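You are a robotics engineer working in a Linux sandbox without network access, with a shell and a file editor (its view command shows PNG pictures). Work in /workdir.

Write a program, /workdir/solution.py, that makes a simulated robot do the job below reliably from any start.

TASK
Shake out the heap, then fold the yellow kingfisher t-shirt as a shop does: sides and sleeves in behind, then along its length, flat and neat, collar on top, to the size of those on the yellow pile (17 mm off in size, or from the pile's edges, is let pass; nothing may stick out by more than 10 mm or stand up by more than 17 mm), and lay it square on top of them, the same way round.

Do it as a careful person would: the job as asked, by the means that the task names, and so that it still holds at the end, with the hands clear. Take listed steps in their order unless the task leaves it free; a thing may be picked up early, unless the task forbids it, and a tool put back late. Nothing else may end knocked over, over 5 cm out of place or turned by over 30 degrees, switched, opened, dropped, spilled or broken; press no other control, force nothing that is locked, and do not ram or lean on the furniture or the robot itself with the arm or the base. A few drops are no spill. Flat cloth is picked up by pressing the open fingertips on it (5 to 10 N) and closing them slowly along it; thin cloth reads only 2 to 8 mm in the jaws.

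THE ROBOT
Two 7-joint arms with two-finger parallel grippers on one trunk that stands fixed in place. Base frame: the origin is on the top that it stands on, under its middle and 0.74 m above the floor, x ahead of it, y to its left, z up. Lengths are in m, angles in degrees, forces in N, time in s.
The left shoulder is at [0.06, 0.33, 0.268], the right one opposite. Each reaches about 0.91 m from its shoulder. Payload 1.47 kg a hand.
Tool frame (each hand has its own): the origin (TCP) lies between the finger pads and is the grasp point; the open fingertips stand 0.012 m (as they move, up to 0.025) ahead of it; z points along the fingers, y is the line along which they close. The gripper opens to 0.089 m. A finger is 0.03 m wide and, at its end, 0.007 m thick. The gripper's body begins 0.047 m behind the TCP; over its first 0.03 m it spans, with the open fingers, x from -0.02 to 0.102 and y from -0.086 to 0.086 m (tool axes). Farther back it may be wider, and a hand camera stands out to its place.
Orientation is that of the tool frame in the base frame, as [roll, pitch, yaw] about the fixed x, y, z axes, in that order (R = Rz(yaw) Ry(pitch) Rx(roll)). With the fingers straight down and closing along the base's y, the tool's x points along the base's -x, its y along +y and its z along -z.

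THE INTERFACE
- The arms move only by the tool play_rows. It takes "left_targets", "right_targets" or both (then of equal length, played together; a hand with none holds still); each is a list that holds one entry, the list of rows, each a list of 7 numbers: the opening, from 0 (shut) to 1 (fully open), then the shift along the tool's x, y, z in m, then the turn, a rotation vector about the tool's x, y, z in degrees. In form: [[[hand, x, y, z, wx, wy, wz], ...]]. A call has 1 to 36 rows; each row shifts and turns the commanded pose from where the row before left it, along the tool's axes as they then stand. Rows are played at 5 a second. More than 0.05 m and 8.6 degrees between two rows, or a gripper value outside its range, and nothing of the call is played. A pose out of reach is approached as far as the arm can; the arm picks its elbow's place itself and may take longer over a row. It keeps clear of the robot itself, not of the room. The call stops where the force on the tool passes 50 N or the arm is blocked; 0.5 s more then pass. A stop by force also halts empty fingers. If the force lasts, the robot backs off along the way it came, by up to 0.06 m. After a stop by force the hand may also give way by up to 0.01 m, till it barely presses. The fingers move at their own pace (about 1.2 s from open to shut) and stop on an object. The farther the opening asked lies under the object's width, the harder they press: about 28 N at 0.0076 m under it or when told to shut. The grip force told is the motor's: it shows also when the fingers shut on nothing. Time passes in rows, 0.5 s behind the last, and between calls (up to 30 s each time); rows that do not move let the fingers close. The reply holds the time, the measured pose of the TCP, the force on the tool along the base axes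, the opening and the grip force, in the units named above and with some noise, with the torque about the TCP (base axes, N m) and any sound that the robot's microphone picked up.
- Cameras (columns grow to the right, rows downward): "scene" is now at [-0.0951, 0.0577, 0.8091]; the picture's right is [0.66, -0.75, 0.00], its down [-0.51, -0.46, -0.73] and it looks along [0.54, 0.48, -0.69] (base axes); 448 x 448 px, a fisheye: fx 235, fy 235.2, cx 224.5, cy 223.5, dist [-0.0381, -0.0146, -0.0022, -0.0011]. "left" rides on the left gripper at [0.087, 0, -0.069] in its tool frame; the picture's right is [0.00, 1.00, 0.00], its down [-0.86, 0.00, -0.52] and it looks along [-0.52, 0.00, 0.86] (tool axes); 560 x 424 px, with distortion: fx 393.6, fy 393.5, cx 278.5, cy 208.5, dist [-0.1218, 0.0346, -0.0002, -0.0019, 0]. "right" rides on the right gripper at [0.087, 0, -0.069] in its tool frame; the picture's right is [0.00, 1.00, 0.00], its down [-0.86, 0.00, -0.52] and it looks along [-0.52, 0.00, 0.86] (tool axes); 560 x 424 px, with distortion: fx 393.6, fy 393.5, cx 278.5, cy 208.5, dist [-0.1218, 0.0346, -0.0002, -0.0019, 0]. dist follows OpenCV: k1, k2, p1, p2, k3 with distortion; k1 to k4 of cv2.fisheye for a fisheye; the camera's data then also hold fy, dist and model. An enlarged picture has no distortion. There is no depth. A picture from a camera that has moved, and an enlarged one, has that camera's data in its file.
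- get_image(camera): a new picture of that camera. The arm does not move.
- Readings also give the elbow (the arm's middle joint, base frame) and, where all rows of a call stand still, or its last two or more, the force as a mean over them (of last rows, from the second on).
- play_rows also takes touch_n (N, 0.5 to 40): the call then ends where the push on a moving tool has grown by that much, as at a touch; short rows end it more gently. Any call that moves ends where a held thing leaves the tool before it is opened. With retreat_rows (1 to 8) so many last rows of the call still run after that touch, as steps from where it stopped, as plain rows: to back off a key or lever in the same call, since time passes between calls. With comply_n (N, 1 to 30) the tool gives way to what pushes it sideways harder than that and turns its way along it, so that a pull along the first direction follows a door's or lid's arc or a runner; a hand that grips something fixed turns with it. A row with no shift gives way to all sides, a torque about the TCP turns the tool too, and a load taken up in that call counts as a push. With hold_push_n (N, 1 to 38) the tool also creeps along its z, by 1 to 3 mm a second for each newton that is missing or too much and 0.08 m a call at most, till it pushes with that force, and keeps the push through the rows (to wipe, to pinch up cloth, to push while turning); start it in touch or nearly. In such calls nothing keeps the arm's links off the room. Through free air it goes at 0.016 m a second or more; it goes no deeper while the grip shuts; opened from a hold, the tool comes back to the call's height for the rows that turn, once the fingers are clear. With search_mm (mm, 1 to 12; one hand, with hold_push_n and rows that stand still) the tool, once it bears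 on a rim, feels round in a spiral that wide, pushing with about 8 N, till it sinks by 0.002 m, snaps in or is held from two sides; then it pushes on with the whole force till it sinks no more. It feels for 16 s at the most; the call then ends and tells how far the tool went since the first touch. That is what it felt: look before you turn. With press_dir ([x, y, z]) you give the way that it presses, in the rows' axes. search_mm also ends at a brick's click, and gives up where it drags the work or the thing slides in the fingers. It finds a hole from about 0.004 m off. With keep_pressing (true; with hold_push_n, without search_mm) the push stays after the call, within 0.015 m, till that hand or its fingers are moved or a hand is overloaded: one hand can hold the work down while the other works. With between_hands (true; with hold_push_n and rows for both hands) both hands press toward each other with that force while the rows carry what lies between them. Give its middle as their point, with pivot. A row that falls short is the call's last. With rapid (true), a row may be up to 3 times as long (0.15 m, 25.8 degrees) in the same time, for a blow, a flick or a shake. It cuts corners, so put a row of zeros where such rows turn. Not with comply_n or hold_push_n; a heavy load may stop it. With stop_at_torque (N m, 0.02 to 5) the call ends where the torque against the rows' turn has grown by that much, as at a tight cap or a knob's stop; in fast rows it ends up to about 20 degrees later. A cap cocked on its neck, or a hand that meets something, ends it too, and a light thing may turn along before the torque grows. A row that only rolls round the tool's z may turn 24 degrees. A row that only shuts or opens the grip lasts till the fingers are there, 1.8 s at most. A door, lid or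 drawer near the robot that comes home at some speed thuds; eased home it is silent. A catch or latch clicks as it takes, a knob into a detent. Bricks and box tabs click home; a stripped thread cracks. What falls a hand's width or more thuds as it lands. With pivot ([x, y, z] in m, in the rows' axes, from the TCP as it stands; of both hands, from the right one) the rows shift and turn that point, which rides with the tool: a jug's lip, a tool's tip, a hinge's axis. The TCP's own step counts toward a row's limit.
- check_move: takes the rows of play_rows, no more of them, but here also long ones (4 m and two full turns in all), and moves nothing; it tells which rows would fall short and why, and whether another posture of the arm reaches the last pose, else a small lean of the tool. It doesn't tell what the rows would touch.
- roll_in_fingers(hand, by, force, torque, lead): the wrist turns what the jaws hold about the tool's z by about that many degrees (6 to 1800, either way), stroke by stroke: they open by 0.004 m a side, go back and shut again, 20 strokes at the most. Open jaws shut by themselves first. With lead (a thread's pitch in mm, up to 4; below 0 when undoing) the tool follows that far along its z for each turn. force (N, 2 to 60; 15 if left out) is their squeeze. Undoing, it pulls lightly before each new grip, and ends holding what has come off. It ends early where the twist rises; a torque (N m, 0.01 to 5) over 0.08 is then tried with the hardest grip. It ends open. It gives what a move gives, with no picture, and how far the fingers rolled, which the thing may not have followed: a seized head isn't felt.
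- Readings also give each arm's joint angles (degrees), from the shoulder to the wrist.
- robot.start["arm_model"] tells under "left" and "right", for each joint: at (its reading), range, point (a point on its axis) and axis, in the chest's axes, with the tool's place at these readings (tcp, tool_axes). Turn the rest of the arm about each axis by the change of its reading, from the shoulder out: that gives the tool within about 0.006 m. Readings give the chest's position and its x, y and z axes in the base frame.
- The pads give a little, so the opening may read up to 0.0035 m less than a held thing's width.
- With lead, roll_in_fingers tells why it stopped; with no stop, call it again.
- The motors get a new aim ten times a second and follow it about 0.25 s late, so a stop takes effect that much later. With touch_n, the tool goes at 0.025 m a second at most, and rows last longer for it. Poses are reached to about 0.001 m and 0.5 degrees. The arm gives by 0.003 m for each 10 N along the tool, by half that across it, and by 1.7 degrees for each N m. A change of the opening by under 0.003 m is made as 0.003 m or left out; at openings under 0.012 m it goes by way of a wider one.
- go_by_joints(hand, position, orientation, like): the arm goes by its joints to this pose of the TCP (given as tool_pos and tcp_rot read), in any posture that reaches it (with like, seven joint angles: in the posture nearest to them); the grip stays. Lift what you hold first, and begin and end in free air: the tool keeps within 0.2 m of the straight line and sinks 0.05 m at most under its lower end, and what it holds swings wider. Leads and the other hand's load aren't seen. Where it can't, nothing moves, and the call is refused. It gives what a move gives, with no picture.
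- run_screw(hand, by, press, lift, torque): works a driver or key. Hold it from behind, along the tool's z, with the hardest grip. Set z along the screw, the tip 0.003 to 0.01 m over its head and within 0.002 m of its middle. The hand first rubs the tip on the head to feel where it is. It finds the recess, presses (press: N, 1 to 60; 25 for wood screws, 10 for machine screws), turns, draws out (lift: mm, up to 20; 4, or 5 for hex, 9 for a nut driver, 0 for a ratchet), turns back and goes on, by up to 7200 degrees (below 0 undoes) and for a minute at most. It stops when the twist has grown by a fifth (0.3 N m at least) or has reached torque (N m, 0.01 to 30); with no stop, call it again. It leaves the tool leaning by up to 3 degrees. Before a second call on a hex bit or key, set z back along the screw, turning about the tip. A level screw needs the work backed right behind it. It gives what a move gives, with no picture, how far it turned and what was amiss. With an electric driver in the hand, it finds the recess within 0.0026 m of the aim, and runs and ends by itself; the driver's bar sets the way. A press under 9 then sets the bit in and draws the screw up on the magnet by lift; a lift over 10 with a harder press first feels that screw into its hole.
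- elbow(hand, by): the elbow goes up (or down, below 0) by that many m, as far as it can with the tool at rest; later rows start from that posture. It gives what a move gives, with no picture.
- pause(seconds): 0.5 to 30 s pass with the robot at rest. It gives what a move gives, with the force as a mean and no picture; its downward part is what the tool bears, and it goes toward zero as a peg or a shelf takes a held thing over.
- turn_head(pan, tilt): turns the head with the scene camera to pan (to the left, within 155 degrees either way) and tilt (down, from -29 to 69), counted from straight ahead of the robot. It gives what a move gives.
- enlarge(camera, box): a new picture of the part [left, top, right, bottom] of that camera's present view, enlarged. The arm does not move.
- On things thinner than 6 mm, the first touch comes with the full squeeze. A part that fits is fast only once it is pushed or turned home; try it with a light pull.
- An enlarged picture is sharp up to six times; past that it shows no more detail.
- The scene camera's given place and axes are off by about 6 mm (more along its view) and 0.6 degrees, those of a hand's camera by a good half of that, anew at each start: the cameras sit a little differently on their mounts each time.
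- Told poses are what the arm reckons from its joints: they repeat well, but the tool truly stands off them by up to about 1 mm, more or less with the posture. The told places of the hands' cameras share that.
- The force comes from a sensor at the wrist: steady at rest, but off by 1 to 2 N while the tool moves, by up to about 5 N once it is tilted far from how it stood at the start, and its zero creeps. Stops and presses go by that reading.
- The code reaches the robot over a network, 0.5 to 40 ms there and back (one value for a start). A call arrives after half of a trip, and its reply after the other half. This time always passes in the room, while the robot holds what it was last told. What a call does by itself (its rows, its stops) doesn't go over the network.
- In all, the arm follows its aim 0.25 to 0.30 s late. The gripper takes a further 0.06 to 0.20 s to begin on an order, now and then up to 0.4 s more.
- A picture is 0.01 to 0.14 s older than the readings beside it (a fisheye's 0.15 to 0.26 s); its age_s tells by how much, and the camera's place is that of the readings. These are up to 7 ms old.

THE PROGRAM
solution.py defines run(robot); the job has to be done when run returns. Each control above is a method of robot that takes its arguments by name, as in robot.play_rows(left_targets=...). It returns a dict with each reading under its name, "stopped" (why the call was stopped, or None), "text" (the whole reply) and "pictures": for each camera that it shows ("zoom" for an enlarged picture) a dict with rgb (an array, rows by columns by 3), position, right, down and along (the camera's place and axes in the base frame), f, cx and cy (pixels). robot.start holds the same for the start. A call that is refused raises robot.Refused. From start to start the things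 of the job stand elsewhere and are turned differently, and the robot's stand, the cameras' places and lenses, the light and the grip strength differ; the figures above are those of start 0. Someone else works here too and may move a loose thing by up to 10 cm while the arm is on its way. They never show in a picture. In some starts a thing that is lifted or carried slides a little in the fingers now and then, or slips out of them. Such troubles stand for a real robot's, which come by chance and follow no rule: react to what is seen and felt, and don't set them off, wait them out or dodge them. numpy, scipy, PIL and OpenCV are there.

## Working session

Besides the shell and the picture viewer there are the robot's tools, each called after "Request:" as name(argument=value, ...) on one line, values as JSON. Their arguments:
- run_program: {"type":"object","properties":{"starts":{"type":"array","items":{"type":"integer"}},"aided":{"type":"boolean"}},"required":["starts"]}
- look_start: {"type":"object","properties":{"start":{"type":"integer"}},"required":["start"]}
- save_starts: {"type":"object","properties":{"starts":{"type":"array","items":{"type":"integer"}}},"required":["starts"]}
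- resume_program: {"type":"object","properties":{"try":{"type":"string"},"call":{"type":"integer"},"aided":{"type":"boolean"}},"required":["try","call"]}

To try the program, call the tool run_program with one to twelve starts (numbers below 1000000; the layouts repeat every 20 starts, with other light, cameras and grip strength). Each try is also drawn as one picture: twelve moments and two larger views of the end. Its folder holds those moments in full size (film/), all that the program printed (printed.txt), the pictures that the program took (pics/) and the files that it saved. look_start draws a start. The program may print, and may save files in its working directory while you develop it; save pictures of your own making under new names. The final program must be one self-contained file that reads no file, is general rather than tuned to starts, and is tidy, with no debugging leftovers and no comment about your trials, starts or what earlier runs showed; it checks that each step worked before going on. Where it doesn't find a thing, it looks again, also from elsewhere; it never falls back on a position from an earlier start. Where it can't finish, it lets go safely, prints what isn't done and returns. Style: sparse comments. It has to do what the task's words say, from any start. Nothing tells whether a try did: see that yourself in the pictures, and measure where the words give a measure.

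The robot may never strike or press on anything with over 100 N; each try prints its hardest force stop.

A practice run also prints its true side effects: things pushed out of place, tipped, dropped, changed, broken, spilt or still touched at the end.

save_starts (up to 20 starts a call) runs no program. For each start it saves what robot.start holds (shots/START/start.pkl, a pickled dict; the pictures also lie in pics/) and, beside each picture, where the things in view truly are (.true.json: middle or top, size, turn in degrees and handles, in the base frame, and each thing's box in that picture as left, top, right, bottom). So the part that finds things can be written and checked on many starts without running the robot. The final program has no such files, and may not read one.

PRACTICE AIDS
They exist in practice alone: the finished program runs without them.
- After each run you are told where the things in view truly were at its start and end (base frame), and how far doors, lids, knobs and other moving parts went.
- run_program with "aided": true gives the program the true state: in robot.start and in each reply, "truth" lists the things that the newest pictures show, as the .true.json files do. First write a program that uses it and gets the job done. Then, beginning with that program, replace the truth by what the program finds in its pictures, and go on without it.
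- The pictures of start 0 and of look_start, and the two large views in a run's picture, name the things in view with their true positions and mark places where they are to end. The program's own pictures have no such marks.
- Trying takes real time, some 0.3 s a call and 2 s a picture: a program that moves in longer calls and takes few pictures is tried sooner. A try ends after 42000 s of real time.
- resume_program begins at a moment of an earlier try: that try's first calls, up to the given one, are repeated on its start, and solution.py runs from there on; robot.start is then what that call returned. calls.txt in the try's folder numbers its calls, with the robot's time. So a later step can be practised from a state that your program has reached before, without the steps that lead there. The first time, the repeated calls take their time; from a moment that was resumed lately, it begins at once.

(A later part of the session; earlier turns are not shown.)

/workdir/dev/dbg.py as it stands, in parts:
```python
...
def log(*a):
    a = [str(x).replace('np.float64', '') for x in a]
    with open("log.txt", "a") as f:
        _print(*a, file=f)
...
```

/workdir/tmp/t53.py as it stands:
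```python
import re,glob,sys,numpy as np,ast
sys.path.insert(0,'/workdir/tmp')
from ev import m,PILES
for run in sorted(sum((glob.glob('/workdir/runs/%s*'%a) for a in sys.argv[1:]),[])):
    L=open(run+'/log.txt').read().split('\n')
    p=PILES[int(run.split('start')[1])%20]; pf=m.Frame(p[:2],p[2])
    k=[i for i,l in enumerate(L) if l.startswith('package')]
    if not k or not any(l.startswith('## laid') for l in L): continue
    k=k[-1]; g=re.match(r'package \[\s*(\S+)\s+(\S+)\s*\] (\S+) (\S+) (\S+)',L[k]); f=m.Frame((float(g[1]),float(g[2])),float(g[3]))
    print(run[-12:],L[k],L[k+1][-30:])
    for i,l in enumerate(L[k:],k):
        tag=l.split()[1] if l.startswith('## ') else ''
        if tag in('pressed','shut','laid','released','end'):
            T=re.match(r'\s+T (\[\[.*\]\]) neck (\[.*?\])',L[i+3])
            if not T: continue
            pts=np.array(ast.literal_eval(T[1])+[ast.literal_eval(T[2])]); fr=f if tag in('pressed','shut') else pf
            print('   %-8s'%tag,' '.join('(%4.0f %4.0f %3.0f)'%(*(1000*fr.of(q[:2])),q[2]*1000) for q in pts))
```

```bash
cd /workdir && sed -n 178,254p runs/045_start614/log.txt | cut -c1-260; echo; sed -n 163,206p runs/045_start608/log.txt | cut -c1-260
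```

```text
STATE before stack clock 254.2 {'fix': {'scene': [0.001685, 0.00191, -0.009109, 0.011148, -0.003943, 0.00037], 'left': [-0.000216, 0.002174, -0.002259, -0.000955, 0.001306, 0.005057], 'right': [0.000183, 0.000594, 0.005586, 0.000669, -0.002004, -0.000408]}, 'p
stage room 0.086 {'left': ([-39.0, -22.0, 0.0, 115.0, 16.0, 100.0, -128.0], (0.0))}
stage room 0.063 {'left': ([-21.0, -34.0, 0.0, 124.0, 19.0, 97.0, -110.0], (0.0))}
height 0.045 0.8718654797528254
pile [0.3376 0.4105] -10.0 [0.2201 0.18   0.045 ]
wood scene 0.107
## survey t=263.8 real=2141 
    l [0.4001, 0.4699, 0.2996] [180.0, -0.0, -0.0] F [-0.4, -0.2, 0.2] op 0.0308 0.1 elb 0.0061 
    r [0.3995, -0.4696, 0.2999] [180.0, 0.0, 0.0] F [-0.1, -0.1, 0.2] op 0.0136 0.0 elb 0.005 
    T [[0.256, -0.031, 0.013], [0.254, -0.005, 0.016], [0.372, -0.077, 0.016], [0.341, 0.033, 0.02]] neck [0.239, -0.014, 0.013] open 0.25 top 0.036
stage room 0.100 {'left': ([37.0, -21.0, 0.0, 118.0, 17.0, 71.0, -57.0], (0.0))}
package [ 0.3459 -0.0269] -2.2 0.1756 0.2187
hem behind tips 0.0038608094040725183 line 0.04300000000000001
   rooms [ 0.013 -0.004  0.008] links 0.02
stage room -0.004 {'left': ([78.0, -30.0, -25.0, 156.0, -15.0, 53.0, 135.0], (180.0)), 'right': ([48.0, -38.0, 0.0, 163.0, 0.0, 55.0, 122.0], (-180.0))}
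## pressed t=279.9 real=2180 
    l [0.2549, 0.0519, 0.03] [250.0, 12.0, -4.0] F [-0.3, 0.1, 0.7] op 0.0467 0.4 elb 0.0899 
    r [0.2494, -0.0987, 0.0295] [106.0, 12.0, 3.0] F [0.0, -0.1, 0.6] op 0.0467 0.2 elb 0.0478 
    T [[0.255, -0.03, 0.013], [0.254, -0.004, 0.016], [0.371, -0.077, 0.016], [0.341, 0.033, 0.018]] neck [0.238, -0.013, 0.014] open 0.25 top 0.035
STOPPED clock: 281.2
left_tool_pos: [0.2596, 0.0502, 0.0302]
left_tcp_rot: [168.0, 0.2, 69.7]
left_ft_force: [0.5, 0.0, 3.2]
left_wrist_torque: [-0.04, -0.09, 0.01]
left_opening: 0.0275
left_grasp_force: 0.8
left_joint angles: [63.2, -0.7, -11.4, 161.2, -34.5, 11.0, 154.9]
left_elbow: [0.091, 0.292, 0.5619]
right_tool_pos: [0.2488, -0.0975, 0.0282]
right_tcp_rot: [-170.2, -0.4, -73.6]
right_ft_force: [-0.6, -0.2, 3.1]
right_wrist_torque: [0.06, -0.01, -0.01]
right_opening: 0.0411
right_grasp_force: 0.0
right_joint angles: [27.7, -8.2, 24.7, 169.5, -14.4, 10.6, 140.0]
right_elbow: [0.0539, -0.308, 0.565]
left joints allow a turn about the tool's z of: [330.0, -20.0]
right joints allow a turn about the tool's z of: [50.0, -340.0]
chest position: [0.0001, 0.0002, 0.268]
chest axes: [[1.0, 0.0, 0.0], [0.0, 1.0, 0.0], [0.0, 0.0, 1.0]]
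head pan, tilt: [0.0, 62.0]
stops so far: 1, the hardest at 74 N
stopped in row 4 (right hand): the force on the tool passed its limit at 74 N (the readings are from after the stop); the commanded pose is now the measured one
STOPPED clock: 282.3
left_tool_pos: [0.2689, 0.0461, 0.0323]
left_tcp_rot: [167.4, 0.1, 69.8]
left_ft_force: [1.1, -1.5, 4.8]
left_wrist_torque: [-0.08, -0.06, 0.02]
left_opening: 0.0056
left_grasp_force: 12.5
left_joint angles: [62.7, 0.0, -11.5, 159.8, -34.7, 11.3, 154.6]
left_elbow: [0.093, 0.289, 0.5609]
right_tool_pos: [0.2564, -0.0962, 0.0294]
right_tcp_rot: [-168.3, 0.2, -74.5]
right_ft_force: [-1.3, 0.0, 3.5]
right_wrist_torque: [0.04, -0.03, 0.0]
right_opening: 0.0248
right_grasp_force: 0.0
right_joint angles: [22.6, -7.9, 27.9, 169.5, -20.0, 8.3, 144.7]
right_elbow: [0.0558, -0.3048, 0.5649]
left joints allow a turn about the tool's z of: [330.0, -20.0]
right joints allow a turn about the tool's z of: [50.0, -340.0]
chest position: [0.0001, 0.0002, 0.268]
chest axes: [[1.0, -0.0001, 0.0001], [0.0001, 1.0, 0.0], [-0.0001, 0.0, 1.0]]
head pan, tilt: [0.0, 62.0]
stops so far: 2, the hardest at 74 N
stopped in row 4 (right hand): the force on the tool passed its limit at 66 N (the readings are from after the stop); the commanded pose is now the measured one
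UPSET in stack a move ended early (stopped in row 4 (right hand): the force on the tool passed its limit at 66 N (the readings are from after the stop); the commanded pose is now the measured one)
## upset t=282.3 real=2267 stop=stopped in row 4 (right hand): the force on the tool passed its limit at 66 N (the readings are from after the stop); the commanded pose is now the measured one
    l [0.2689, 0.0461, 0.0323] [250.0, 12.0, -4.0] F [1.1, -1.5, 4.8] op 0.0056 12.5 elb 0.093 [62.7, 0.0, -11.5, 159.8, -34.7, 11.3, 154.6]
    r [0.2564, -0.0962, 0.0294] [105.0, 11.0, 3.0] F [-1.3, 0.0, 3.5] op 0.0248 0.0 elb 0.0558 [22.6, -7.9, 27.9, 169.5, -20.0, 8.3, 144.7]
    T [[0.25, -0.031, 0.012], [0.251, 0.0, 0.014], [0.362, -0.078, 0.016], [0.336, 0.031, 0.018]] neck [0.241, -0.015, 0.025] open 0.23 top 0.039
wood scene 0.101
## survey t=294.1 real=2421 
    l [0.4002, 0.4705, 0.2998] [180.0, 0.0, -0.0] F [-0.3, -0.1, -0.1] op 0.032 0.0 elb 0.0051 
    r [0.4, -0.4697, 0.3006] [180.0, 0.0, 0.0] F [0.0, -0.1, 0.2] op 0.032 0.0 elb 0.0041 
    T [[0.252, -0.03, 0.012], [0.249, -0.002, 0.014], [0.366, -0.078, 0.016], [0.338, 0.032, 0.019]] neck [0.234, -0.014, 0.015] open 0.25 top 0.038

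## shut t=225.6 real=1828 
    l [0.518, -0.0098, 0.0277] [263.0, -10.0, 1.0] F [1.6, -0.3, 7.7] op 0.0036 19.7 elb 0.308 [1.3, 50.1, 43.5, 91.4, -31.2, 61.6, 137.0]
    r [0.5034, -0.1302, 0.0277] [83.0, -10.0, 1.0] F [-0.1, -0.7, 9.0] op 0.0032 20.2 elb 0.243 [-0.2, 28.7, 24.0, 116.0, -9.4, 46.4, 125.6]
    T [[0.121, -0.032, 0.016], [0.111, 0.0, 0.01], [0.415, -0.124, 0.024], [0.408, -0.017, 0.007]] neck [0.511, -0.059, 0.006] open 0.48 top 0.03
## drawn t=227.3 real=1884 
    l [0.6559, -0.0254, 0.0654] [263.0, 0.0, -0.0] F [-0.1, -0.7, 0.1] op 0.0029 19.6 elb 0.3258 
    r [0.6394, -0.1472, 0.0654] [83.0, 0.0, -0.0] F [-0.4, 0.2, -0.3] op 0.0029 20.1 elb 0.2811 
    T [[0.263, -0.045, 0.016], [0.253, -0.012, 0.01], [0.554, -0.14, 0.026], [0.551, -0.034, 0.007]] neck [0.651, -0.075, 0.043] open 0.47 top 0.053
hem now [ 0.24494344 -0.03180123] -7.762820920278158 -5.152989732072267e-05
## collar folded t=231.5 real=2005 
    l [0.248, 0.0269, 0.0444] [264.0, 20.0, -3.0] F [-0.9, -0.8, 0.0] op 0.0029 20.3 elb -0.0151 
    r [0.2324, -0.0935, 0.0441] [83.0, 20.0, -3.0] F [0.1, -0.2, 0.3] op 0.0029 19.5 elb -0.0189 
    T [[0.258, -0.044, 0.008], [0.253, -0.01, 0.01], [0.351, -0.095, 0.012], [0.344, -0.001, 0.021]] neck [0.251, -0.024, 0.024] open 0.24 top 0.042
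SHORT 0.084 ["right hand out of reach, approached as far as the arm can: row 2 (row 2: the arm would meet the robot's body; short by 0.004 m and 0.0 degrees)"]
STOPPED clock: 233.1
left_tool_pos: [0.2398, 0.0284, 0.0453]
left_tcp_rot: [160.0, 0.5, 83.3]
left_ft_force: [-0.7, -0.4, -0.4]
left_wrist_torque: [0.06, -0.11, 0.03]
left_opening: 0.0216
left_grasp_force: 0.1
left_joint angles: [-13.1, -19.9, 86.5, 162.3, 8.4, 10.8, 149.9]
left_elbow: [-0.0219, 0.2571, 0.5451]
right_tool_pos: [0.2265, -0.0937, 0.0443]
right_tcp_rot: [-160.0, -0.2, -96.8]
right_ft_force: [-0.4, -0.3, -0.5]
right_wrist_torque: [0.04, -0.08, 0.02]
right_opening: 0.0209
right_grasp_force: 0.0
right_joint angles: [15.1, -20.7, 54.9, 171.1, -9.2, 16.5, 174.4]
right_elbow: [-0.024, -0.3079, 0.553]
right hand out of reach, approached as far as the arm can: row 2 (row 2: the arm would meet the robot's body; short by 0.004 m and 0.0 degrees)
left joints allow a turn about the tool's z of: [360.0, -70.0]
right joints allow a turn about the tool's z of: [0.0, -360.0]
chest position: [-0.0001, 0.0001, 0.2679]
chest axes: [[1.0, 0.0, 0.0], [0.0, 1.0, 0.0], [0.0, 0.0, 1.0]]
head pan, tilt: [0.0, 62.1]
wood scene 0.031
## survey t=243.7 real=2114 
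    l [0.3994, 0.4704, 0.3004] [180.0, 0.0, -0.0] F [0.2, -0.2, 0.2] op 0.0317 0.1 elb 0.003 
    r [0.4001, -0.47, 0.3003] [180.0, 0.0, -0.0] F [-0.8, 0.0, -0.4] op 0.032 0.1 elb 0.0051 
    T [[0.26, -0.044, 0.009], [0.253, -0.01, 0.008], [0.352, -0.095, 0.012], [0.345, -0.001, 0.02]] neck [0.227, -0.019, 0.003] open 0.26 top 0.04
before crease [ 0.22368281 -0.02848686] -7.728076799156665 0.22647570579756127
stage room 0.066 {'right': ([37.0, 6.0, 0.0, 123.0, -0.0, 51.0, 45.0], (0.0))}
```

```bash
cd /workdir && python3 tmp/t52.py 045 | cut -c1-220; python3 tmp/t53.py 045 | cut -c1-220
```

```text
== right
601 l x 0.12 op 30 tilt 3 outer -0.1 inner 1.8 F 2.2 | shut tip 1.1 F 7.9 op 3.2 
601 r x 0.43 op 36 tilt 3 outer 1.3 inner 3.6 F 5.9 | shut tip 3.3 F 8.5 op 3.2 
604 l x 0.12 op 30 tilt 3 outer 0.1 inner 2.2 F 2.6 | shut tip 1.4 F 7.4 op 3.1 
604 r x 0.40 op 30 tilt 4 outer -0.4 inner 1.9 F 2.0 | shut tip 1.2 F 9.7 op 2.8 
608 l x 0.12 op 30 tilt 3 outer 0.3 inner 2.2 F 3.5 | shut tip 1.9 F 7.1 op 2.9 
608 r x 0.41 op 36 tilt 3 outer 0.4 inner 2.7 F 4.5 | shut tip 2.7 F 12.3 op 3.6 
609 l x 0.12 op 31 tilt 3 outer -0.3 inner 1.8 F 2.9 | shut tip 1.2 F 6.9 op 2.4 
609 r x 0.41 op 30 tilt 3 outer 0.5 inner 2.6 F 4.4 | shut tip 2.1 F 10.0 op 2.4 
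614 l x 0.12 op 30 tilt 3 outer 0.4 inner 2.5 F 3.5 | shut tip 1.9 F 7.2 op 2.7 
614 r x 0.42 op 30 tilt 4 outer 0.7 inner 3.0 F 5.7 | shut tip 2.6 F 9.4 op 2.7 
617 l x 0.11 op 30 tilt 3 outer -0.1 inner 2.0 F 4.2 | shut tip 1.7 F 7.7 op 2.3 
617 r x 0.39 op 30 tilt 3 outer 0.3 inner 2.2 F 4.2 | shut tip 1.8 F 11.5 op 2.9 
617 l x 0.13 op 30 tilt 3 outer 0.0 inner 2.1 F 3.7 | shut tip 1.6 F 7.5 op 2.9 
617 r x 0.42 op 36 tilt 3 outer 0.7 inner 3.0 F 6.2 | shut tip 3.2 F 12.1 op 3.6 
== left
601 l x 0.41 op 30 tilt 3 outer 1.5 inner 3.6 F 5.3 | shut tip 3.5 F 5.1 op 6.5 
601 r x 0.12 op 30 tilt 3 outer 0.3 inner 2.2 F 3.1 | shut tip 1.5 F 6.6 op 2.5 
604 l x 0.43 op 30 tilt 3 outer -0.1 inner 2.0 F 2.7 | shut tip 1.5 F 7.4 op 2.5 
604 r x 0.13 op 30 tilt 3 outer -0.3 inner 1.6 F 4.3 | shut tip 1.5 F 8.4 op 2.5 
608 l x 0.45 op 30 tilt 3 outer 0.0 inner 2.1 F 2.9 | shut tip 2.1 F 5.0 op 3.6 
608 r x 0.14 op 30 tilt 3 outer 0.1 inner 2.0 F 4.2 | shut tip 1.3 F 7.7 op 2.9 
609 l x 0.42 op 30 tilt 4 outer -0.4 inner 1.9 F 3.4 | shut tip 1.3 F 8.9 op 2.4 
609 r x 0.11 op 30 tilt 3 outer -0.0 inner 1.9 F 4.2 | shut tip 1.8 F 8.3 op 2.4 
614 l x 0.43 op 31 tilt 3 outer 0.3 inner 2.4 F 6.0 | shut tip 1.7 F 9.0 op 2.7 
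614 r x 0.13 op 30 tilt 3 outer 0.3 inner 2.2 F 3.8 | shut tip 1.6 F 8.0 op 2.7 
617 l x 0.43 op 30 tilt 3 outer 0.3 inner 2.4 F 3.0 | shut tip 1.7 F 8.5 op 2.3 
617 r x 0.13 op 30 tilt 3 outer 0.9 inner 2.8 F 5.7 | shut tip 2.8 F 7.6 op 2.3 
617 l x 0.44 op 30 tilt 3 outer 0.0 inner 2.1 F 2.1 | shut tip 1.4 F 9.5 op 3.2 
617 r x 0.13 op 30 tilt 3 outer 0.6 inner 2.5 F 3.7 | shut tip 2.3 F 4.6 op 6.0 
== up
601 l x 0.53 op 40 tilt 4 outer -0.2 inner 3.1 F 3.6 | shut tip 3.1 F 4.5 op 4.0 
601 r x 0.52 op 40 tilt 4 outer -0.2 inner 3.1 F 2.9 | shut tip 3.1 F 7.4 op 2.9 
604 l x 0.53 op 40 tilt 4 outer -0.6 inner 2.6 F 1.9 | shut tip 1.8 F 7.1 op 3.1 
604 r x 0.51 op 40 tilt 4 outer -0.7 inner 2.5 F 1.5 | shut tip 2.0 F 8.3 op 2.5 
608 l x 0.53 op 40 tilt 4 outer 0.8 inner 4.1 F 3.2 | shut tip 3.1 F 7.7 op 3.6 
608 r x 0.52 op 41 tilt 4 outer -0.0 inner 3.3 F 3.3 | shut tip 3.1 F 9.0 op 3.2 
609 l x 0.53 op 40 tilt 4 outer -0.5 inner 2.8 F 2.1 | shut tip 2.0 F 6.7 op 2.9 
609 r x 0.52 op 41 tilt 4 outer -0.4 inner 2.9 F 3.7 | shut tip 2.7 F 8.7 op 3.5 
614 l x 0.53 op 40 tilt 4 outer 0.1 inner 3.4 F 3.7 | shut tip 3.1 F 7.8 op 2.7 
614 r x 0.52 op 40 tilt 4 outer 0.1 inner 3.3 F 2.4 | shut tip 2.8 F 6.8 op 2.7 
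617 l x 0.52 op 40 tilt 4 outer 0.1 inner 3.4 F 2.7 | shut tip 2.7 F 7.8 op 4.0 
617 r x 0.51 op 40 tilt 4 outer 0.1 inner 3.4 F 3.6 | shut tip 3.3 F 6.7 op 2.9 
617 l x 0.54 op 40 tilt 4 outer 0.3 inner 3.5 F 1.8 | shut tip 2.7 F 9.9 op 2.0 
617 r x 0.51 op 40 tilt 4 outer 0.2 inner 3.5 F 4.7 | shut tip 3.8 F 6.1 op 4.0 
== stack
601 l x 0.26 op 48 tilt 5 outer 1.4 inner 6.6 F 6.9 | shut tip 7.4 F 13.1 op 4.0 
601 r x 0.25 op 48 tilt 5 outer 1.2 inner 6.0 F 5.9 | shut tip 6.4 F 12.1 op 3.2 
601 l x 0.26 op 53 tilt 12 outer -1.4 inner 10.8 F 1.2 | shut tip 6.9 F 15.6 op 6.8 
601 r x 0.26 op 53 tilt 13 outer -1.6 inner 11.6 F 0.1 | shut tip 5.7 F 15.0 op 7.2 
604 l x 0.25 op 47 tilt 12 outer -1.3 inner 10.0 F 0.8 | shut tip 5.4 F 8.6 op 6.4 
604 r x 0.24 op 47 tilt 12 outer -1.7 inner 9.8 F 0.5 | shut tip 4.7 F 7.6 op 3.9 
608 l x 0.26 op 47 tilt 12 outer -0.6 inner 10.7 F 0.5 | shut tip 6.5 F 11.1 op 6.1 
608 r x 0.24 op 47 tilt 12 outer -1.9 inner 9.5 F 0.7 | shut tip 5.8 F 11.5 op 4.7 
609 l x 0.26 op 47 tilt 12 outer -0.7 inner 10.3 F 0.3 | shut tip 5.9 F 10.0 op 5.5 
609 r x 0.25 op 47 tilt 12 outer -1.5 inner 10.1 F 0.1 | shut tip 5.9 F 10.9 op 4.4 
617 l x 0.26 op 48 tilt 12 outer -1.2 inner 10.2 F 0.9 | shut tip 5.7 F 10.1 op 4.8 
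617 r x 0.24 op 47 tilt 12 outer -1.2 inner 10.3 F 0.5 | shut tip 4.8 F 8.0 op 4.0 
617 l x 0.25 op 47 tilt 12 outer -1.2 inner 10.1 F 0.8 | shut tip 4.3 F 7.3 op 4.4 
617 r x 0.24 op 47 tilt 12 outer -1.6 inner 9.8 F 0.7 | shut tip 5.2 F 17.6 op 5.2 
045_start601 package [0.3448 0.0034] -1.1 0.1838 0.2243 6997 line 0.055158766605677007
   pressed  ( -81  -13   3) ( -98   39   7) (  46  -35   9) ( -32   39  19) (-107   14   5)
   shut     ( -76  -12   4) ( -83   40  14) (  45  -34   9) ( -33   38  15) ( -94   16  24)
   laid     ( -66  -17  56) ( -79   37  69) (  56  -35  62) ( -15   35  74) ( -90   13  87)
   released ( -66  -17  57) ( -86   36  58) (  54  -35  62) ( -17   34  77) (-109   13  55)
   end      ( -66  -17  57) ( -86   36  58) (  54  -35  62) ( -17   34  77) (-109   13  55)
   end      ( -67  -16  57) ( -85   35  58) (  51  -37  62) ( -15   33  76) (-109   10  55)
045_start604 package [ 0.3428 -0.0328] -3.8 0.1862 0.2189 88072 line 0.04300000000000001
   pressed  ( -80  -17   3) ( -99   38   4) (  32  -38  13) ( -18   56  24) (-107    4   8)
   shut     ( -78  -18   3) ( -87   42   4) (  31  -39  12) ( -21   53  24) ( -82    0  29)
   laid     ( -55  -14  56) ( -83   43  67) (  37  -38  66) (   1   44  76) ( -70   -4  82)
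   released ( -56  -13  57) (-101   41  55) (  37  -37  66) (   2   46  76) (-110    2  56)
   end      ( -56  -13  57) (-101   41  55) (  37  -37  66) (   2   46  76) (-110    2  56)
   end      ( -62  -14  57) (-100   41  55) (  36  -37  65) (   0   47  71) (-106   -0  55)
045_start608 package [ 0.3342 -0.0428] -7.1 0.1802 0.2264 3462 line 0.057414242426133466
   pressed  ( -73  -10   8) ( -85   23   9) (  25  -49  11) (   6   44  20) (-105   12   6)
   shut     ( -71   -8   9) ( -81   23  10) (  24  -50  11) (   6   43  19) ( -97   16  17)
   laid     ( -51   -8  61) ( -72   18  62) (  40  -41  66) (  25   43  74) ( -93   14  74)
   released ( -50   -8  62) ( -73   17  61) (  40  -41  65) (  24   43  74) (-102   10  55)
   end      ( -50   -8  62) ( -73   17  61) (  40  -41  65) (  24   43  74) (-102   10  55)
   end      ( -51   -9  62) ( -73   17  61) (  39  -41  65) (  21   43  67) (-100    7  55)
045_start609 package [ 0.3387 -0.0206] -2.9 0.1779 0.2287 7145 line 0.056953095810714505
   pressed  ( -78  -10   7) ( -83   22  11) (  39  -27   9) ( -13   58  23) (-107    6   2)
   shut     ( -75   -9   6) ( -81   23  14) (  38  -28   9) ( -15   57  23) ( -99   10  11)
   laid     ( -71  -16  58) ( -78   21  72) (  42  -22  61) (  -3   59  73) ( -96   10  70)
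   released ( -71  -16  58) ( -84   21  65) (  40  -21  61) (  -5   58  75) (-109    3  55)
   end      ( -71  -16  58) ( -84   21  65) (  40  -21  61) (  -5   58  75) (-109    3  55)
   end      ( -71  -15  59) ( -85   21  64) (  40  -21  61) (  -5   59  74) (-106    4  55)
045_start617 package [ 0.3402 -0.0589] -4.4 0.1767 0.2235 36689 line 0.04300000000000001
   pressed  ( -82   -5  13) ( -98   30  13) (  80  -77   9) ( -33   25  24) (-101   25  20)
   shut     ( -79   -1  14) ( -86   31  17) (  79  -77   9) ( -33   25  25) ( -87   26  28)
   laid     ( -74   -3  68) ( -80   27  68) (  88  -86  63) ( -10   22  73) ( -77   26  87)
   released ( -75   -3  67) ( -92   33  70) (  89  -84  62) ( -13   23  72) ( -84   27  77)
   end      ( -75   -3  67) ( -92   33  70) (  89  -84  62) ( -13   23  72) ( -84   27  77)
   end      ( -76   -4  67) ( -93   36  66) (  90  -83  62) ( -12   26  69) ( -82   25  69)
```

```bash
cd /workdir && cat > tmp/t60.py <<'E'
import glob,re,sys
for d in sorted(glob.glob('runs/04[0-9]_*')+glob.glob('runs/05*')):
    try: L=open(d+'/log.txt').read().split('\n')
    except: continue
    st=None
    for i,l in enumerate(L):
        if l.startswith('STATE before'): st=l.split()[2]
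        if st!='stack': continue
        if l.startswith('## pressed'):
            print(d[5:], 'pressed', L[i+2][4:100], '|', L[i-1][:16])
        if l.startswith('## shut'):
            print('      shut   ', L[i+2][4:])
        if l.startswith('STOPPED'):
            b=L[i:i+26]
            g=lambda k:[x.split(': ',1)[1] for x in b if x.startswith(k)][:1]
            print('      STOP   ', g('right_tool_pos'),g('right_tcp_rot'),g('right_ft'),g('right_wrist'),g('right_opening'),g('right_joint angles'),[re.findall(r'row \d+|\w+ hand|\d+ N',x) for x in b if x.startswith('stopped')][:1])
E
python3 tmp/t60.py | cut -c1-250; cat dev/arm.py dev/stage.py
```

```text
040_start302 pressed r [0.2268, -0.1119, 0.0278] [103.0, 8.0, 2.0] F [0.5, 0.0, 1.6] op 0.0468 0.5 elb 0.04  | stage room 0.004
      shut    r [0.2475, -0.1065, 0.029] [103.0, 12.0, 3.0] F [-1.4, 1.1, 7.6] op 0.0045 5.3 elb 0.046 [26.2, -10.2, 24.8, 172.0, -21.0, 8.2, 148.6]
040_start302 pressed r [0.2393, -0.0976, 0.0282] [106.0, 8.0, 2.0] F [0.0, 0.4, 3.6] op 0.0465 0.2 elb 0.054  | stage room 0.011
      shut    r [0.2603, -0.0894, 0.0295] [106.0, 12.0, 3.0] F [-3.6, -0.9, 16.8] op 0.0031 21.7 elb 0.0649 [23.4, -6.2, 25.2, 168.0, -29.7, 7.8, 151.2]
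040_start303 pressed r [0.2457, -0.0662, 0.0284] [106.0, 8.0, 2.0] F [0.6, -0.8, 2.4] op 0.0464 0.4 elb 0.0759  | stage room 0.010
      shut    r [0.2657, -0.0585, 0.0301] [106.0, 12.0, 3.0] F [-1.9, -1.1, 12.7] op 0.0035 21.5 elb 0.0891 [34.7, -1.2, 15.5, 161.8, -36.3, 10.6, 158.8]
040_start304 pressed r [0.2323, -0.0978, 0.0277] [278.0, 8.0, 1.0] F [0.3, 0.0, 1.5] op 0.0459 0.2 elb 0.025  | stage room 0.006
      shut    r [0.2521, -0.0946, 0.0281] [278.0, 12.0, 2.0] F [-3.5, -5.6, 10.2] op 0.0036 8.5 elb 0.0301 [3.8, -11.2, 54.7, 170.6, -0.4, 6.8, -39.1]
041_start401 pressed r [0.2549, -0.0638, 0.0283] [108.0, 8.0, 2.0] F [-0.1, 0.2, 1.9] op 0.0468 0.5 elb 0.082  | stage room 0.013
      shut    r [0.2746, -0.0568, 0.0296] [108.0, 11.0, 4.0] F [-3.9, -1.5, 15.1] op 0.005 18.0 elb 0.094 [36.1, 0.0, 12.9, 160.7, -34.5, 10.4, 154.3]
041_start406 pressed r [0.2432, -0.0854, 0.028] [280.0, 8.0, 1.0] F [-0.3, -1.7, 3.1] op 0.0469 0.5 elb 0.0669  | stage room 0.005
      shut    r [0.2626, -0.0831, 0.0301] [280.0, 12.0, 2.0] F [-6.4, -11.0, 15.2] op 0.0059 12.8 elb 0.0749 [33.9, -4.8, 14.3, 165.9, -35.8, 10.1, -17.0]
041_start409 pressed r [0.252, -0.1074, 0.0288] [107.0, 8.0, 3.0] F [-0.1, 0.2, 1.8] op 0.0461 0.4 elb 0.0548  | stage room 0.008
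      shut    r [0.2724, -0.0988, 0.0294] [107.0, 11.0, 3.0] F [-5.7, -1.4, 19.8] op 0.0077 14.3 elb 0.0669 [20.5, -6.1, 25.2, 168.0, -28.3, 7.4, 146.9]
041_start413 pressed r [0.2497, -0.0871, 0.0284] [285.0, 8.0, 2.0] F [-0.2, -0.4, 2.7] op 0.0459 0.5 elb 0.0461  | stage room 0.006
      shut    r [0.2717, -0.0808, 0.0289] [285.0, 12.0, 3.0] F [-9.4, -14.5, 31.9] op 0.0063 19.6 elb 0.0599 [-7.1, -6.4, 58.3, 167.1, -16.2, 4.8, -38.2]
041_start414 pressed r [0.252, -0.0885, 0.0283] [283.0, 8.0, 2.0] F [-0.5, -1.7, 3.8] op 0.046 1.0 elb 0.0471  | stage room 0.005
      shut    r [0.2737, -0.0838, 0.0297] [283.0, 12.0, 3.0] F [-5.9, -15.4, 27.3] op 0.0068 15.8 elb 0.058 [-6.6, -7.0, 57.4, 167.2, -17.1, 5.3, -34.9]
042_start407 pressed r [0.2528, -0.1161, 0.0292] [108.0, 8.0, 3.0] F [-1.2, -0.8, 4.3] op 0.0464 0.6 elb 0.052  | stage room -0.00
      shut    r [0.2734, -0.1075, 0.0306] [108.0, 11.0, 4.0] F [-4.7, -2.4, 17.2] op 0.0052 14.5 elb 0.0621 [23.3, -7.5, 21.4, 169.8, -25.0, 6.5, 141.5]
042_start415 pressed r [0.2438, -0.0896, 0.0288] [101.0, 8.0, 1.0] F [0.3, -0.5, 3.1] op 0.0463 0.8 elb 0.0619  | stage room 0.008
      shut    r [0.2639, -0.0839, 0.0303] [101.0, 12.0, 2.0] F [-3.9, -1.3, 15.0] op 0.0065 10.3 elb 0.0721 [27.1, -4.9, 21.6, 165.7, -34.2, 10.4, 161.1]
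042_start416 pressed r [0.2458, -0.0628, 0.0279] [279.0, 8.0, 1.0] F [0.1, -1.1, 4.5] op 0.0464 0.5 elb 0.0691  | stage room 0.006
      shut    r [0.2661, -0.0599, 0.0295] [279.0, 12.0, 2.0] F [-6.9, -10.8, 22.7] op 0.0052 17.0 elb 0.084 [3.1, -1.8, 47.5, 162.0, -34.9, 10.4, -14.8]
042_start417 pressed r [0.243, -0.0745, 0.0286] [280.0, 8.0, 1.0] F [0.2, -0.7, 2.4] op 0.0468 0.5 elb 0.0519  | stage room 0.007
      STOP    ['[0.2436, -0.0723, 0.0284]'] ['[171.0, -0.2, 101.3]'] ['[-0.4, -0.4, 3.4]'] ['[0.04, 0.06, 0.01]'] ['0.0445'] ['[8.6, -6.7, 49.6, 165.6, -6.3, 12.6, -36.9]'] [['row 4', 'right hand', '66 N']]
      STOP    ['[0.249, -0.072, 0.0287]'] ['[170.4, -0.3, 101.4]'] ['[-1.5, 0.4, 4.6]'] ['[0.04, -0.07, 0.01]'] ['0.0361'] ['[6.9, -6.2, 50.0, 165.3, -9.3, 11.9, -35.4]'] [['row 4', 'right hand', '73 N']]
042_start418 pressed r [0.2455, -0.0854, 0.0285] [103.0, 8.0, 2.0] F [1.6, 0.0, 2.8] op 0.046 0.7 elb 0.0661  | stage room 0.006
      shut    r [0.2666, -0.0788, 0.0299] [103.0, 12.0, 3.0] F [-1.8, 1.2, 13.9] op 0.0052 19.1 elb 0.0781 [28.3, -3.8, 20.2, 164.8, -33.9, 10.2, 158.3]
042_start419 pressed r [0.2544, -0.114, 0.0282] [285.0, 8.0, 2.0] F [-0.4, 0.1, 3.5] op 0.046 0.8 elb 0.056  | stage room 0.007
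      shut    r [0.2743, -0.1092, 0.0297] [285.0, 12.0, 3.0] F [-5.5, -9.8, 19.9] op 0.0047 28.3 elb 0.065 [23.3, -7.1, 19.5, 169.9, -31.1, 5.4, -31.8]
044_start517 pressed r [0.2598, -0.074, 0.0283] [106.0, 8.0, 2.0] F [-1.2, -0.6, 5.8] op 0.0467 1.1 elb 0.0798  | stage room 0.013
      shut    r [0.2802, -0.0681, 0.0282] [106.0, 12.0, 3.0] F [-1.2, 0.3, 4.3] op 0.0052 23.9 elb 0.0941 [32.7, -0.4, 14.3, 161.5, -36.3, 10.2, 156.8]
045_start601 pressed r [0.2523, -0.0675, 0.0288] [105.0, 5.0, 1.0] F [0.0, -0.9, 5.9] op 0.0477 1.2 elb 0.0809  | stage room 0.014
      shut    r [0.2745, -0.0605, 0.0313] [105.0, 5.0, 1.0] F [-3.2, -1.3, 12.1] op 0.0032 19.8 elb 0.0918 [41.6, -0.1, 10.0, 158.3, -9.9, 17.6, 136.1]
045_start601 pressed r [0.2561, -0.0707, 0.0302] [107.0, 12.0, 4.0] F [0.8, -0.8, 0.1] op 0.0532 0.1 elb 0.0739  | stage room 0.010
      shut    r [0.2826, -0.0621, 0.0302] [107.0, 11.0, 3.0] F [-3.6, -1.5, 15.0] op 0.0072 18.3 elb 0.0951 [24.5, -0.1, 22.9, 160.6, -35.8, 10.5, 155.0]
045_start604 pressed r [0.2444, -0.1021, 0.0292] [104.0, 12.0, 3.0] F [0.2, 0.0, 0.5] op 0.0468 0.5 elb 0.0419  | stage room 0.002
      STOP    ['[0.2467, -0.0979, 0.0283]'] ['[-170.4, 0.0, -74.8]'] ['[0.5, 0.4, 2.3]'] ['[-0.06, -0.07, -0.03]'] ['0.0333'] ['[28.3, -8.6, 24.8, 169.9, -12.5, 10.6, 140.1]'] [['row 5', 'right hand', '67 N']]
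      shut    r [0.2669, -0.0972, 0.0291] [104.0, 12.0, 3.0] F [-1.0, 0.9, 7.6] op 0.0039 27.6 elb 0.0599 [14.9, -7.0, 33.1, 168.4, -26.6, 7.7, 150.4]
045_start608 pressed r [0.2425, -0.1086, 0.029] [101.0, 12.0, 2.0] F [-0.5, 0.0, 0.7] op 0.0472 0.0 elb 0.037  | stage room 0.006
      STOP    ['[0.2435, -0.1064, 0.0294]'] ['[-169.0, 0.2, -78.8]'] ['[0.2, 0.0, 4.1]'] ['[0.05, -0.19, -0.03]'] ['0.0302'] ['[27.5, -10.9, 25.8, 172.0, -14.9, 9.8, 146.5]'] [['row 4', 'right hand', '59 N']]
      shut    r [0.2661, -0.102, 0.0302] [101.0, 12.0, 2.0] F [-1.0, -0.6, 11.5] op 0.0047 15.6 elb 0.0559 [18.3, -8.0, 30.1, 169.0, -23.2, 8.7, 150.1]
045_start609 pressed r [0.261, -0.0935, 0.0299] [110.0, 11.0, 4.0] F [-0.1, -0.5, 0.6] op 0.0473 0.1 elb 0.0629  | stage room 0.005
      STOP    ['[0.262, -0.0916, 0.0296]'] ['[-169.3, -0.1, -69.6]'] ['[0.1, 0.8, 4.4]'] ['[0.09, -0.1, 0.02]'] ['0.0293'] ['[28.1, -6.3, 21.3, 168.0, -19.4, 9.1, 138.0]'] [['row 4', 'right hand', '76 N']]
      STOP    ['[0.2651, -0.0893, 0.0303]'] ['[-169.2, 0.0, -69.4]'] ['[-1.9, 1.3, 8.1]'] ['[0.16, -0.08, 0.04]'] ['0.0172'] ['[26.8, -5.8, 22.3, 167.3, -19.1, 9.0, 137.3]'] [['row 3', 'right hand', '95 N']]
045_start609 pressed r [0.2541, -0.093, 0.0301] [108.0, 11.0, 4.0] F [-0.2, -0.5, 0.6] op 0.0469 0.1 elb 0.0559  | stage room 0.006
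      STOP    ['[0.254, -0.0913, 0.0283]'] ['[-169.0, -0.1, -71.9]'] ['[-0.5, 0.1, 5.8]'] ['[0.12, -0.08, -0.01]'] ['0.0376'] ['[25.2, -7.0, 25.9, 168.7, -20.0, 9.0, 142.6]'] [['row 4', 'right hand', '60 N']]
      STOP    ['[0.2586, -0.0882, 0.03]'] ['[-170.1, 0.2, -70.9]'] ['[0.1, 0.2, 8.8]'] ['[0.22, -0.1, 0.03]'] ['0.0165'] ['[27.7, -6.4, 23.6, 167.6, -14.5, 10.0, 136.3]'] [['row 3', 'right hand', '68 N']]
045_start609 pressed r [0.2509, -0.0935, 0.03] [108.0, 12.0, 4.0] F [-0.4, -0.4, 0.3] op 0.0473 0.8 elb 0.053  | stage room 0.006
      STOP    ['[0.252, -0.0905, 0.028]'] ['[-168.9, 0.0, -71.2]'] ['[0.0, -1.2, 4.3]'] ['[0.27, -0.09, -0.02]'] ['0.0429'] ['[24.8, -7.0, 26.6, 168.9, -19.9, 8.5, 142.3]'] [['row 4', 'right hand', '73 N']]
      STOP    ['[0.2612, -0.088, 0.031]'] ['[-168.6, 0.2, -71.7]'] ['[0.4, 1.3, 6.1]'] ['[0.15, -0.11, 0.02]'] ['0.0044'] ['[22.9, -6.7, 27.6, 167.9, -19.0, 8.8, 140.9]'] [['row 4', 'right hand', '55 N']]
045_start609 pressed r [0.2501, -0.0922, 0.0295] [105.0, 12.0, 3.0] F [-0.1, -0.7, 0.1] op 0.0473 0.3 elb 0.054  | stage room 0.009
      STOP    ['[0.2541, -0.0887, 0.0285]'] ['[-168.6, 0.2, -74.6]'] ['[-0.7, 0.2, 6.4]'] ['[0.12, -0.16, 0.04]'] ['0.0319'] ['[24.0, -6.7, 27.1, 168.2, -22.5, 9.1, 147.8]'] [['row 4', 'right hand', '68 N']]
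      shut    r [0.2718, -0.0866, 0.0303] [105.0, 12.0, 3.0] F [0.6, -0.2, 10.9] op 0.0044 27.9 elb 0.0719 [21.4, -4.8, 26.7, 165.8, -25.4, 9.7, 147.8]
045_start614 pressed r [0.2494, -0.0987, 0.0295] [106.0, 12.0, 3.0] F [0.0, -0.1, 0.6] op 0.0467 0.2 elb 0.0478  | stage room -0.00
      STOP    ['[0.2488, -0.0975, 0.0282]'] ['[-170.2, -0.4, -73.6]'] ['[-0.6, -0.2, 3.1]'] ['[0.06, -0.01, -0.01]'] ['0.0411'] ['[27.7, -8.2, 24.7, 169.5, -14.4, 10.6, 140.0]'] [['row 4', 'right hand', '74 N']]
      STOP    ['[0.2564, -0.0962, 0.0294]'] ['[-168.3, 0.2, -74.5]'] ['[-1.3, 0.0, 3.5]'] ['[0.04, -0.03, 0.0]'] ['0.0248'] ['[22.6, -7.9, 27.9, 169.5, -20.0, 8.3, 144.7]'] [['row 4', 'right hand', '66 N']]
045_start614 pressed r [0.2465, -0.096, 0.0295] [104.0, 12.0, 3.0] F [-0.1, -0.1, 0.4] op 0.0473 0.2 elb 0.0481  | stage room -0.00
      STOP    ['[0.2467, -0.0936, 0.0285]'] ['[-169.9, 0.1, -76.1]'] ['[-1.4, 0.1, 4.5]'] ['[0.12, -0.05, 0.02]'] ['0.0325'] ['[27.9, -8.1, 25.3, 169.3, -15.7, 10.6, 144.5]'] [['row 4', 'right hand', '76 N']]
      STOP    ['[0.2541, -0.0924, 0.0299]'] ['[-169.0, 0.2, -76.0]'] ['[-1.5, 0.1, 6.3]'] ['[0.03, 0.0, -0.01]'] ['0.0136'] ['[24.9, -7.6, 26.7, 168.7, -18.6, 9.8, 145.8]'] [['row 3', 'right hand', '78 N']]
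045_start614 pressed r [0.2405, -0.0925, 0.0304] [102.0, 12.0, 3.0] F [0.2, -0.3, 0.2] op 0.0476 0.0 elb 0.047  | stage room -0.00
      STOP    ['[0.2408, -0.0912, 0.0281]'] ['[-169.7, -0.1, -77.8]'] ['[-0.3, 0.1, 4.4]'] ['[0.03, -0.05, -0.02]'] ['0.0343'] ['[28.8, -8.2, 25.6, 169.2, -17.9, 11.1, 149.4]'] [['row 4', 'right hand', '82 N']]
      STOP    ['[0.2518, -0.0923, 0.0292]'] ['[-168.2, 0.1, -79.0]'] ['[-0.8, -0.1, 1.6]'] ['[0.04, 0.0, 0.0]'] ['0.0275'] ['[23.6, -7.7, 28.2, 168.7, -23.6, 10.0, 153.8]'] [['row 4', 'right hand', '54 N']]
045_start614 pressed r [0.24, -0.0921, 0.0301] [101.0, 12.0, 2.0] F [0.3, 0.2, 0.2] op 0.0467 0.1 elb 0.0479  | stage room -0.00
      STOP    ['[0.2402, -0.0905, 0.0284]'] ['[-169.7, -0.3, -78.1]'] ['[-1.1, 1.0, 3.2]'] ['[-0.06, -0.04, -0.02]'] ['0.0328'] ['[29.0, -8.1, 25.6, 169.0, -18.7, 11.6, 150.7]'] [['row 4', 'right hand', '81 N']]
      STOP    ['[0.2463, -0.089, 0.0289]'] ['[-169.3, -0.1, -78.9]'] ['[0.1, 0.4, 3.0]'] ['[0.04, -0.05, -0.01]'] ['0.0304'] ['[26.6, -7.5, 26.8, 168.3, -20.2, 11.3, 152.0]'] [['row 3', 'right hand', '88 N']]
045_start617 pressed r [0.2423, -0.1074, 0.0293] [104.0, 12.0, 3.0] F [0.5, 0.4, 1.7] op 0.0476 0.0 elb 0.0369  | stage room 0.006
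      STOP    ['[0.2417, -0.1066, 0.0289]'] ['[-169.8, 0.1, -75.8]'] ['[-0.7, 0.9, 2.8]'] ['[0.03, -0.06, 0.02]'] ['0.0328'] ['[29.8, -10.7, 23.6, 172.1, -11.9, 9.9, 140.7]'] [['row 4', 'right hand', '59 N']]
      STOP    ['[0.2512, -0.103, 0.0298]'] ['[-168.5, 0.3, -75.8]'] ['[1.0, 0.9, 3.5]'] ['[-0.02, -0.07, -0.02]'] ['0.0127'] ['[25.1, -9.7, 26.5, 171.2, -16.4, 8.5, 143.5]'] [['row 3', 'right hand', '79 N']]
045_start617 pressed r [0.2429, -0.1078, 0.0297] [102.0, 12.0, 3.0] F [-0.2, 0.5, 0.5] op 0.0468 0.4 elb 0.038  | stage room 0.007
      STOP    ['[0.2462, -0.105, 0.0282]'] ['[-169.5, 0.1, -78.1]'] ['[1.3, 0.8, 4.8]'] ['[-0.01, -0.04, 0.01]'] ['0.0335'] ['[26.8, -9.9, 25.8, 171.2, -14.5, 10.0, 144.9]'] [['row 4', 'right hand', '76 N']]
      shut    r [0.2624, -0.1043, 0.0292] [102.0, 12.0, 2.0] F [-1.6, 1.2, 8.0] op 0.004 27.7 elb 0.052 [18.7, -8.6, 30.3, 169.9, -22.0, 8.3, 148.8]
045_start617 pressed r [0.2388, -0.1278, 0.0293] [104.0, 12.0, 2.0] F [0.1, -0.2, 0.7] op 0.0472 0.5 elb 0.02  | stage room 0.001
      shut    r [0.2625, -0.1191, 0.0296] [104.0, 12.0, 3.0] F [-4.1, -1.3, 17.6] op 0.0052 22.1 elb 0.042 [20.0, -10.9, 28.8, 173.2, -12.6, 6.0, 137.4]


class Arm:
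    """Kinematics of one arm, for many postures at once."""

    # Balls that stand for the shoulder's side lobe, the upper arm, the forearm, the hand and its camera.
    RADII = np.array([.05, .04, .07, .07, .06, .06, .06, .055, .05, .05, .05, .05, .05, .05, .05, .045, .03, .025])
    ELBOW, HAND = 5, 10

    def __init__(self, hand, model, chest):
        self.hand = hand
        self.at = np.array(model["at"], float)
        self.range = np.array(model["range"], float)
        self.point = np.array(model["point"], float) + chest
        self.axis = np.array(model["axis"], float)
        self.axis /= np.linalg.norm(self.axis, axis=1, keepdims=True)
        self.tcp = np.array(model["tcp"], float) + chest
        self.tool = np.array(model["tool_axes"], float).T

    def forward(self, q):
        n = len(q)
        turns = Rot.from_rotvec((np.radians(q - self.at)[..., None] * self.axis).reshape(-1, 3))
        turns = turns.as_matrix().reshape(n, 7, 3, 3)
        r, t = np.tile(np.eye(3), (n, 1, 1)), np.zeros((n, 3))
        points, axes = [], []
        for i in range(7):
            points.append(r @ self.point[i] + t)
            axes.append(r @ self.axis[i])
            r = r @ turns[:, i]
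            t = points[-1] - r @ self.point[i]
        return r @ self.tcp + t, r @ self.tool, np.stack(points, 1), np.stack(axes, 1)

    def toward(self, q, pos, rot, steps, free=1.0):
        for _ in range(steps):
            p, r, points, axes = self.forward(q)
            err = np.c_[pos - p, Rot.from_matrix(rot @ r.transpose(0, 2, 1)).as_rotvec()]
            jt = np.concatenate([np.cross(axes, p[:, None] - points), axes], 2) * np.reshape(free, (-1, 1))
            dq = (jt @ np.linalg.solve(jt.transpose(0, 2, 1) @ jt + 1e-5 * np.eye(6), err[..., None]))[..., 0]
            q = q + np.degrees(dq / np.maximum(1, np.abs(dq).max(1, keepdims=True) / 0.3))
        return q, np.linalg.norm(err[:, :3], axis=1) + 0.2 * np.linalg.norm(err[:, 3:], axis=1)

    def postures(self, pose, yaws, twists):
        s, az = SIDE[self.hand], heading(pose[:2] - SHOULDER[self.hand])
        q = np.array([[-s * az - t, -10, t, 125, 0, 60, s * (y - az - 180)] for y, t in zip(yaws, twists)])
        rot = np.array([frame(y, *pose[4:6]) for y in yaws])
        return self.toward(q, pose[:3], rot, 25, [1, 1, 0, 1, 1, 1, 1])[0]

    def balls(self, q):
        p, r, j, axes = self.forward(q)
        z = r[:, :, 2]
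        upper = [j[:, 1] + t * (j[:, 3] - j[:, 1]) for t in (0, .33, .66, 1)]
        lobe = [c + .03 * axes[:, 1] for c in upper[:2]]
        fore = [j[:, 3] + t * (j[:, 5] - j[:, 3]) for t in (.25, .5, .75, 1)]
        hand = [p - d * z for d in (.27, .23, .19, .15, .11, .07, .02)]
        return np.stack(lobe + upper + fore + hand + [p + r @ [.087, 0, -.069]], 1)

    def follow(self, q, rows, flips):
        """Least room (m) that each posture has left along the rows, and where its links pass."""
        room, track = np.full(len(q), 1.0), []
        spin = np.array([rz(-f) for f in flips])
        for row in rows:
            q, miss = self.toward(q, row[:3], frame(*row[3:6]) @ spin, 3)
            c = self.balls(q)
            joints = np.minimum(q - self.range[:, 0], self.range[:, 1] - q).min(1)
            base = (np.linalg.norm(c[..., :2] - SHOULDER[self.hand], axis=2) - self.RADII)[:, self.HAND:] - 0.07
            room = np.min([
                room, 0.1 - 10 * miss, 0.002 * (joints - 4), 0.003 * (q[:, 3] - 22), 0.003 * (np.abs(q[:, 5]) - 6),
                c[:, self.ELBOW, 0] - WALL_X, c[:, self.ELBOW, 2] - 0.3, c[:, -1, 2] - 0.02, base.min(1),
                (np.linalg.norm(c[..., :2], axis=2) - self.RADII).min(1) - 0.04], 0)
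            track.append(c)
        return room, np.stack(track, 1)


def choose_postures(arms, rows, flips, shunned):
    """Start posture and half turn of the wrist for each hand that leave most room along the rows."""
    options = {}
    for h, path in rows.items():
        mid = heading(path[0][:2] - SHOULDER[h]) + 180
        turns = sorted({nearest(path[0][3] + f, mid) - path[0][3] for f in flips})
        turn, twist = np.array([(f, t) for f in turns for t in (-50, -25, 0, 25, 50, 75)], float).T
        q = arms[h].postures(path[0], path[0][3] + turn, twist)
        room, track = arms[h].follow(q, path, turn)
        cost = 1e-4 * np.abs(twist - 10) + 3e-5 * np.abs(q[:, 6]) + sum(0.015 * (np.abs(twist - t[h]) < 13) for t in shunned)
        options[h] = (q, turn, room, track, cost)
    if len(rows) == 1:
        (h, (q, turn, room, _, cost)), = options.items()
        i = int(np.argmax(np.minimum(room, 0.04) - cost))
        return {h: (q[i], turn[i])}, room[i]
    a, b = options["left"], options["right"]
    gaps = np.array([np.linalg.norm(track[None, :, :, None] - b[3][:, :, None], axis=-1).min(1) for track in a[3]])
    gaps -= Arm.RADII[:, None] + Arm.RADII
    fore = slice(Arm.ELBOW, Arm.HAND)
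    links = np.minimum(gaps[:, :, fore].min((2, 3)), gaps[..., fore].min((2, 3)))
    rooms = np.array(np.broadcast_arrays(a[2][:, None], b[2][None], gaps.min((2, 3))))
    score = np.minimum(rooms.min(0), 0.03) + 0.5 * (np.minimum(rooms, 0.04).sum(0) + np.minimum(links, 0.065)) - a[4][:, None] - b[4][None]
    i, j = np.unravel_index(np.argmax(score), score.shape)
    log("   rooms", rooms[:, i, j].round(3), "links", links[i, j].round(3))
    return {"left": (a[0][i], a[1][i]), "right": (b[0][j], b[1][j])}, rooms[:, i, j].min()
```

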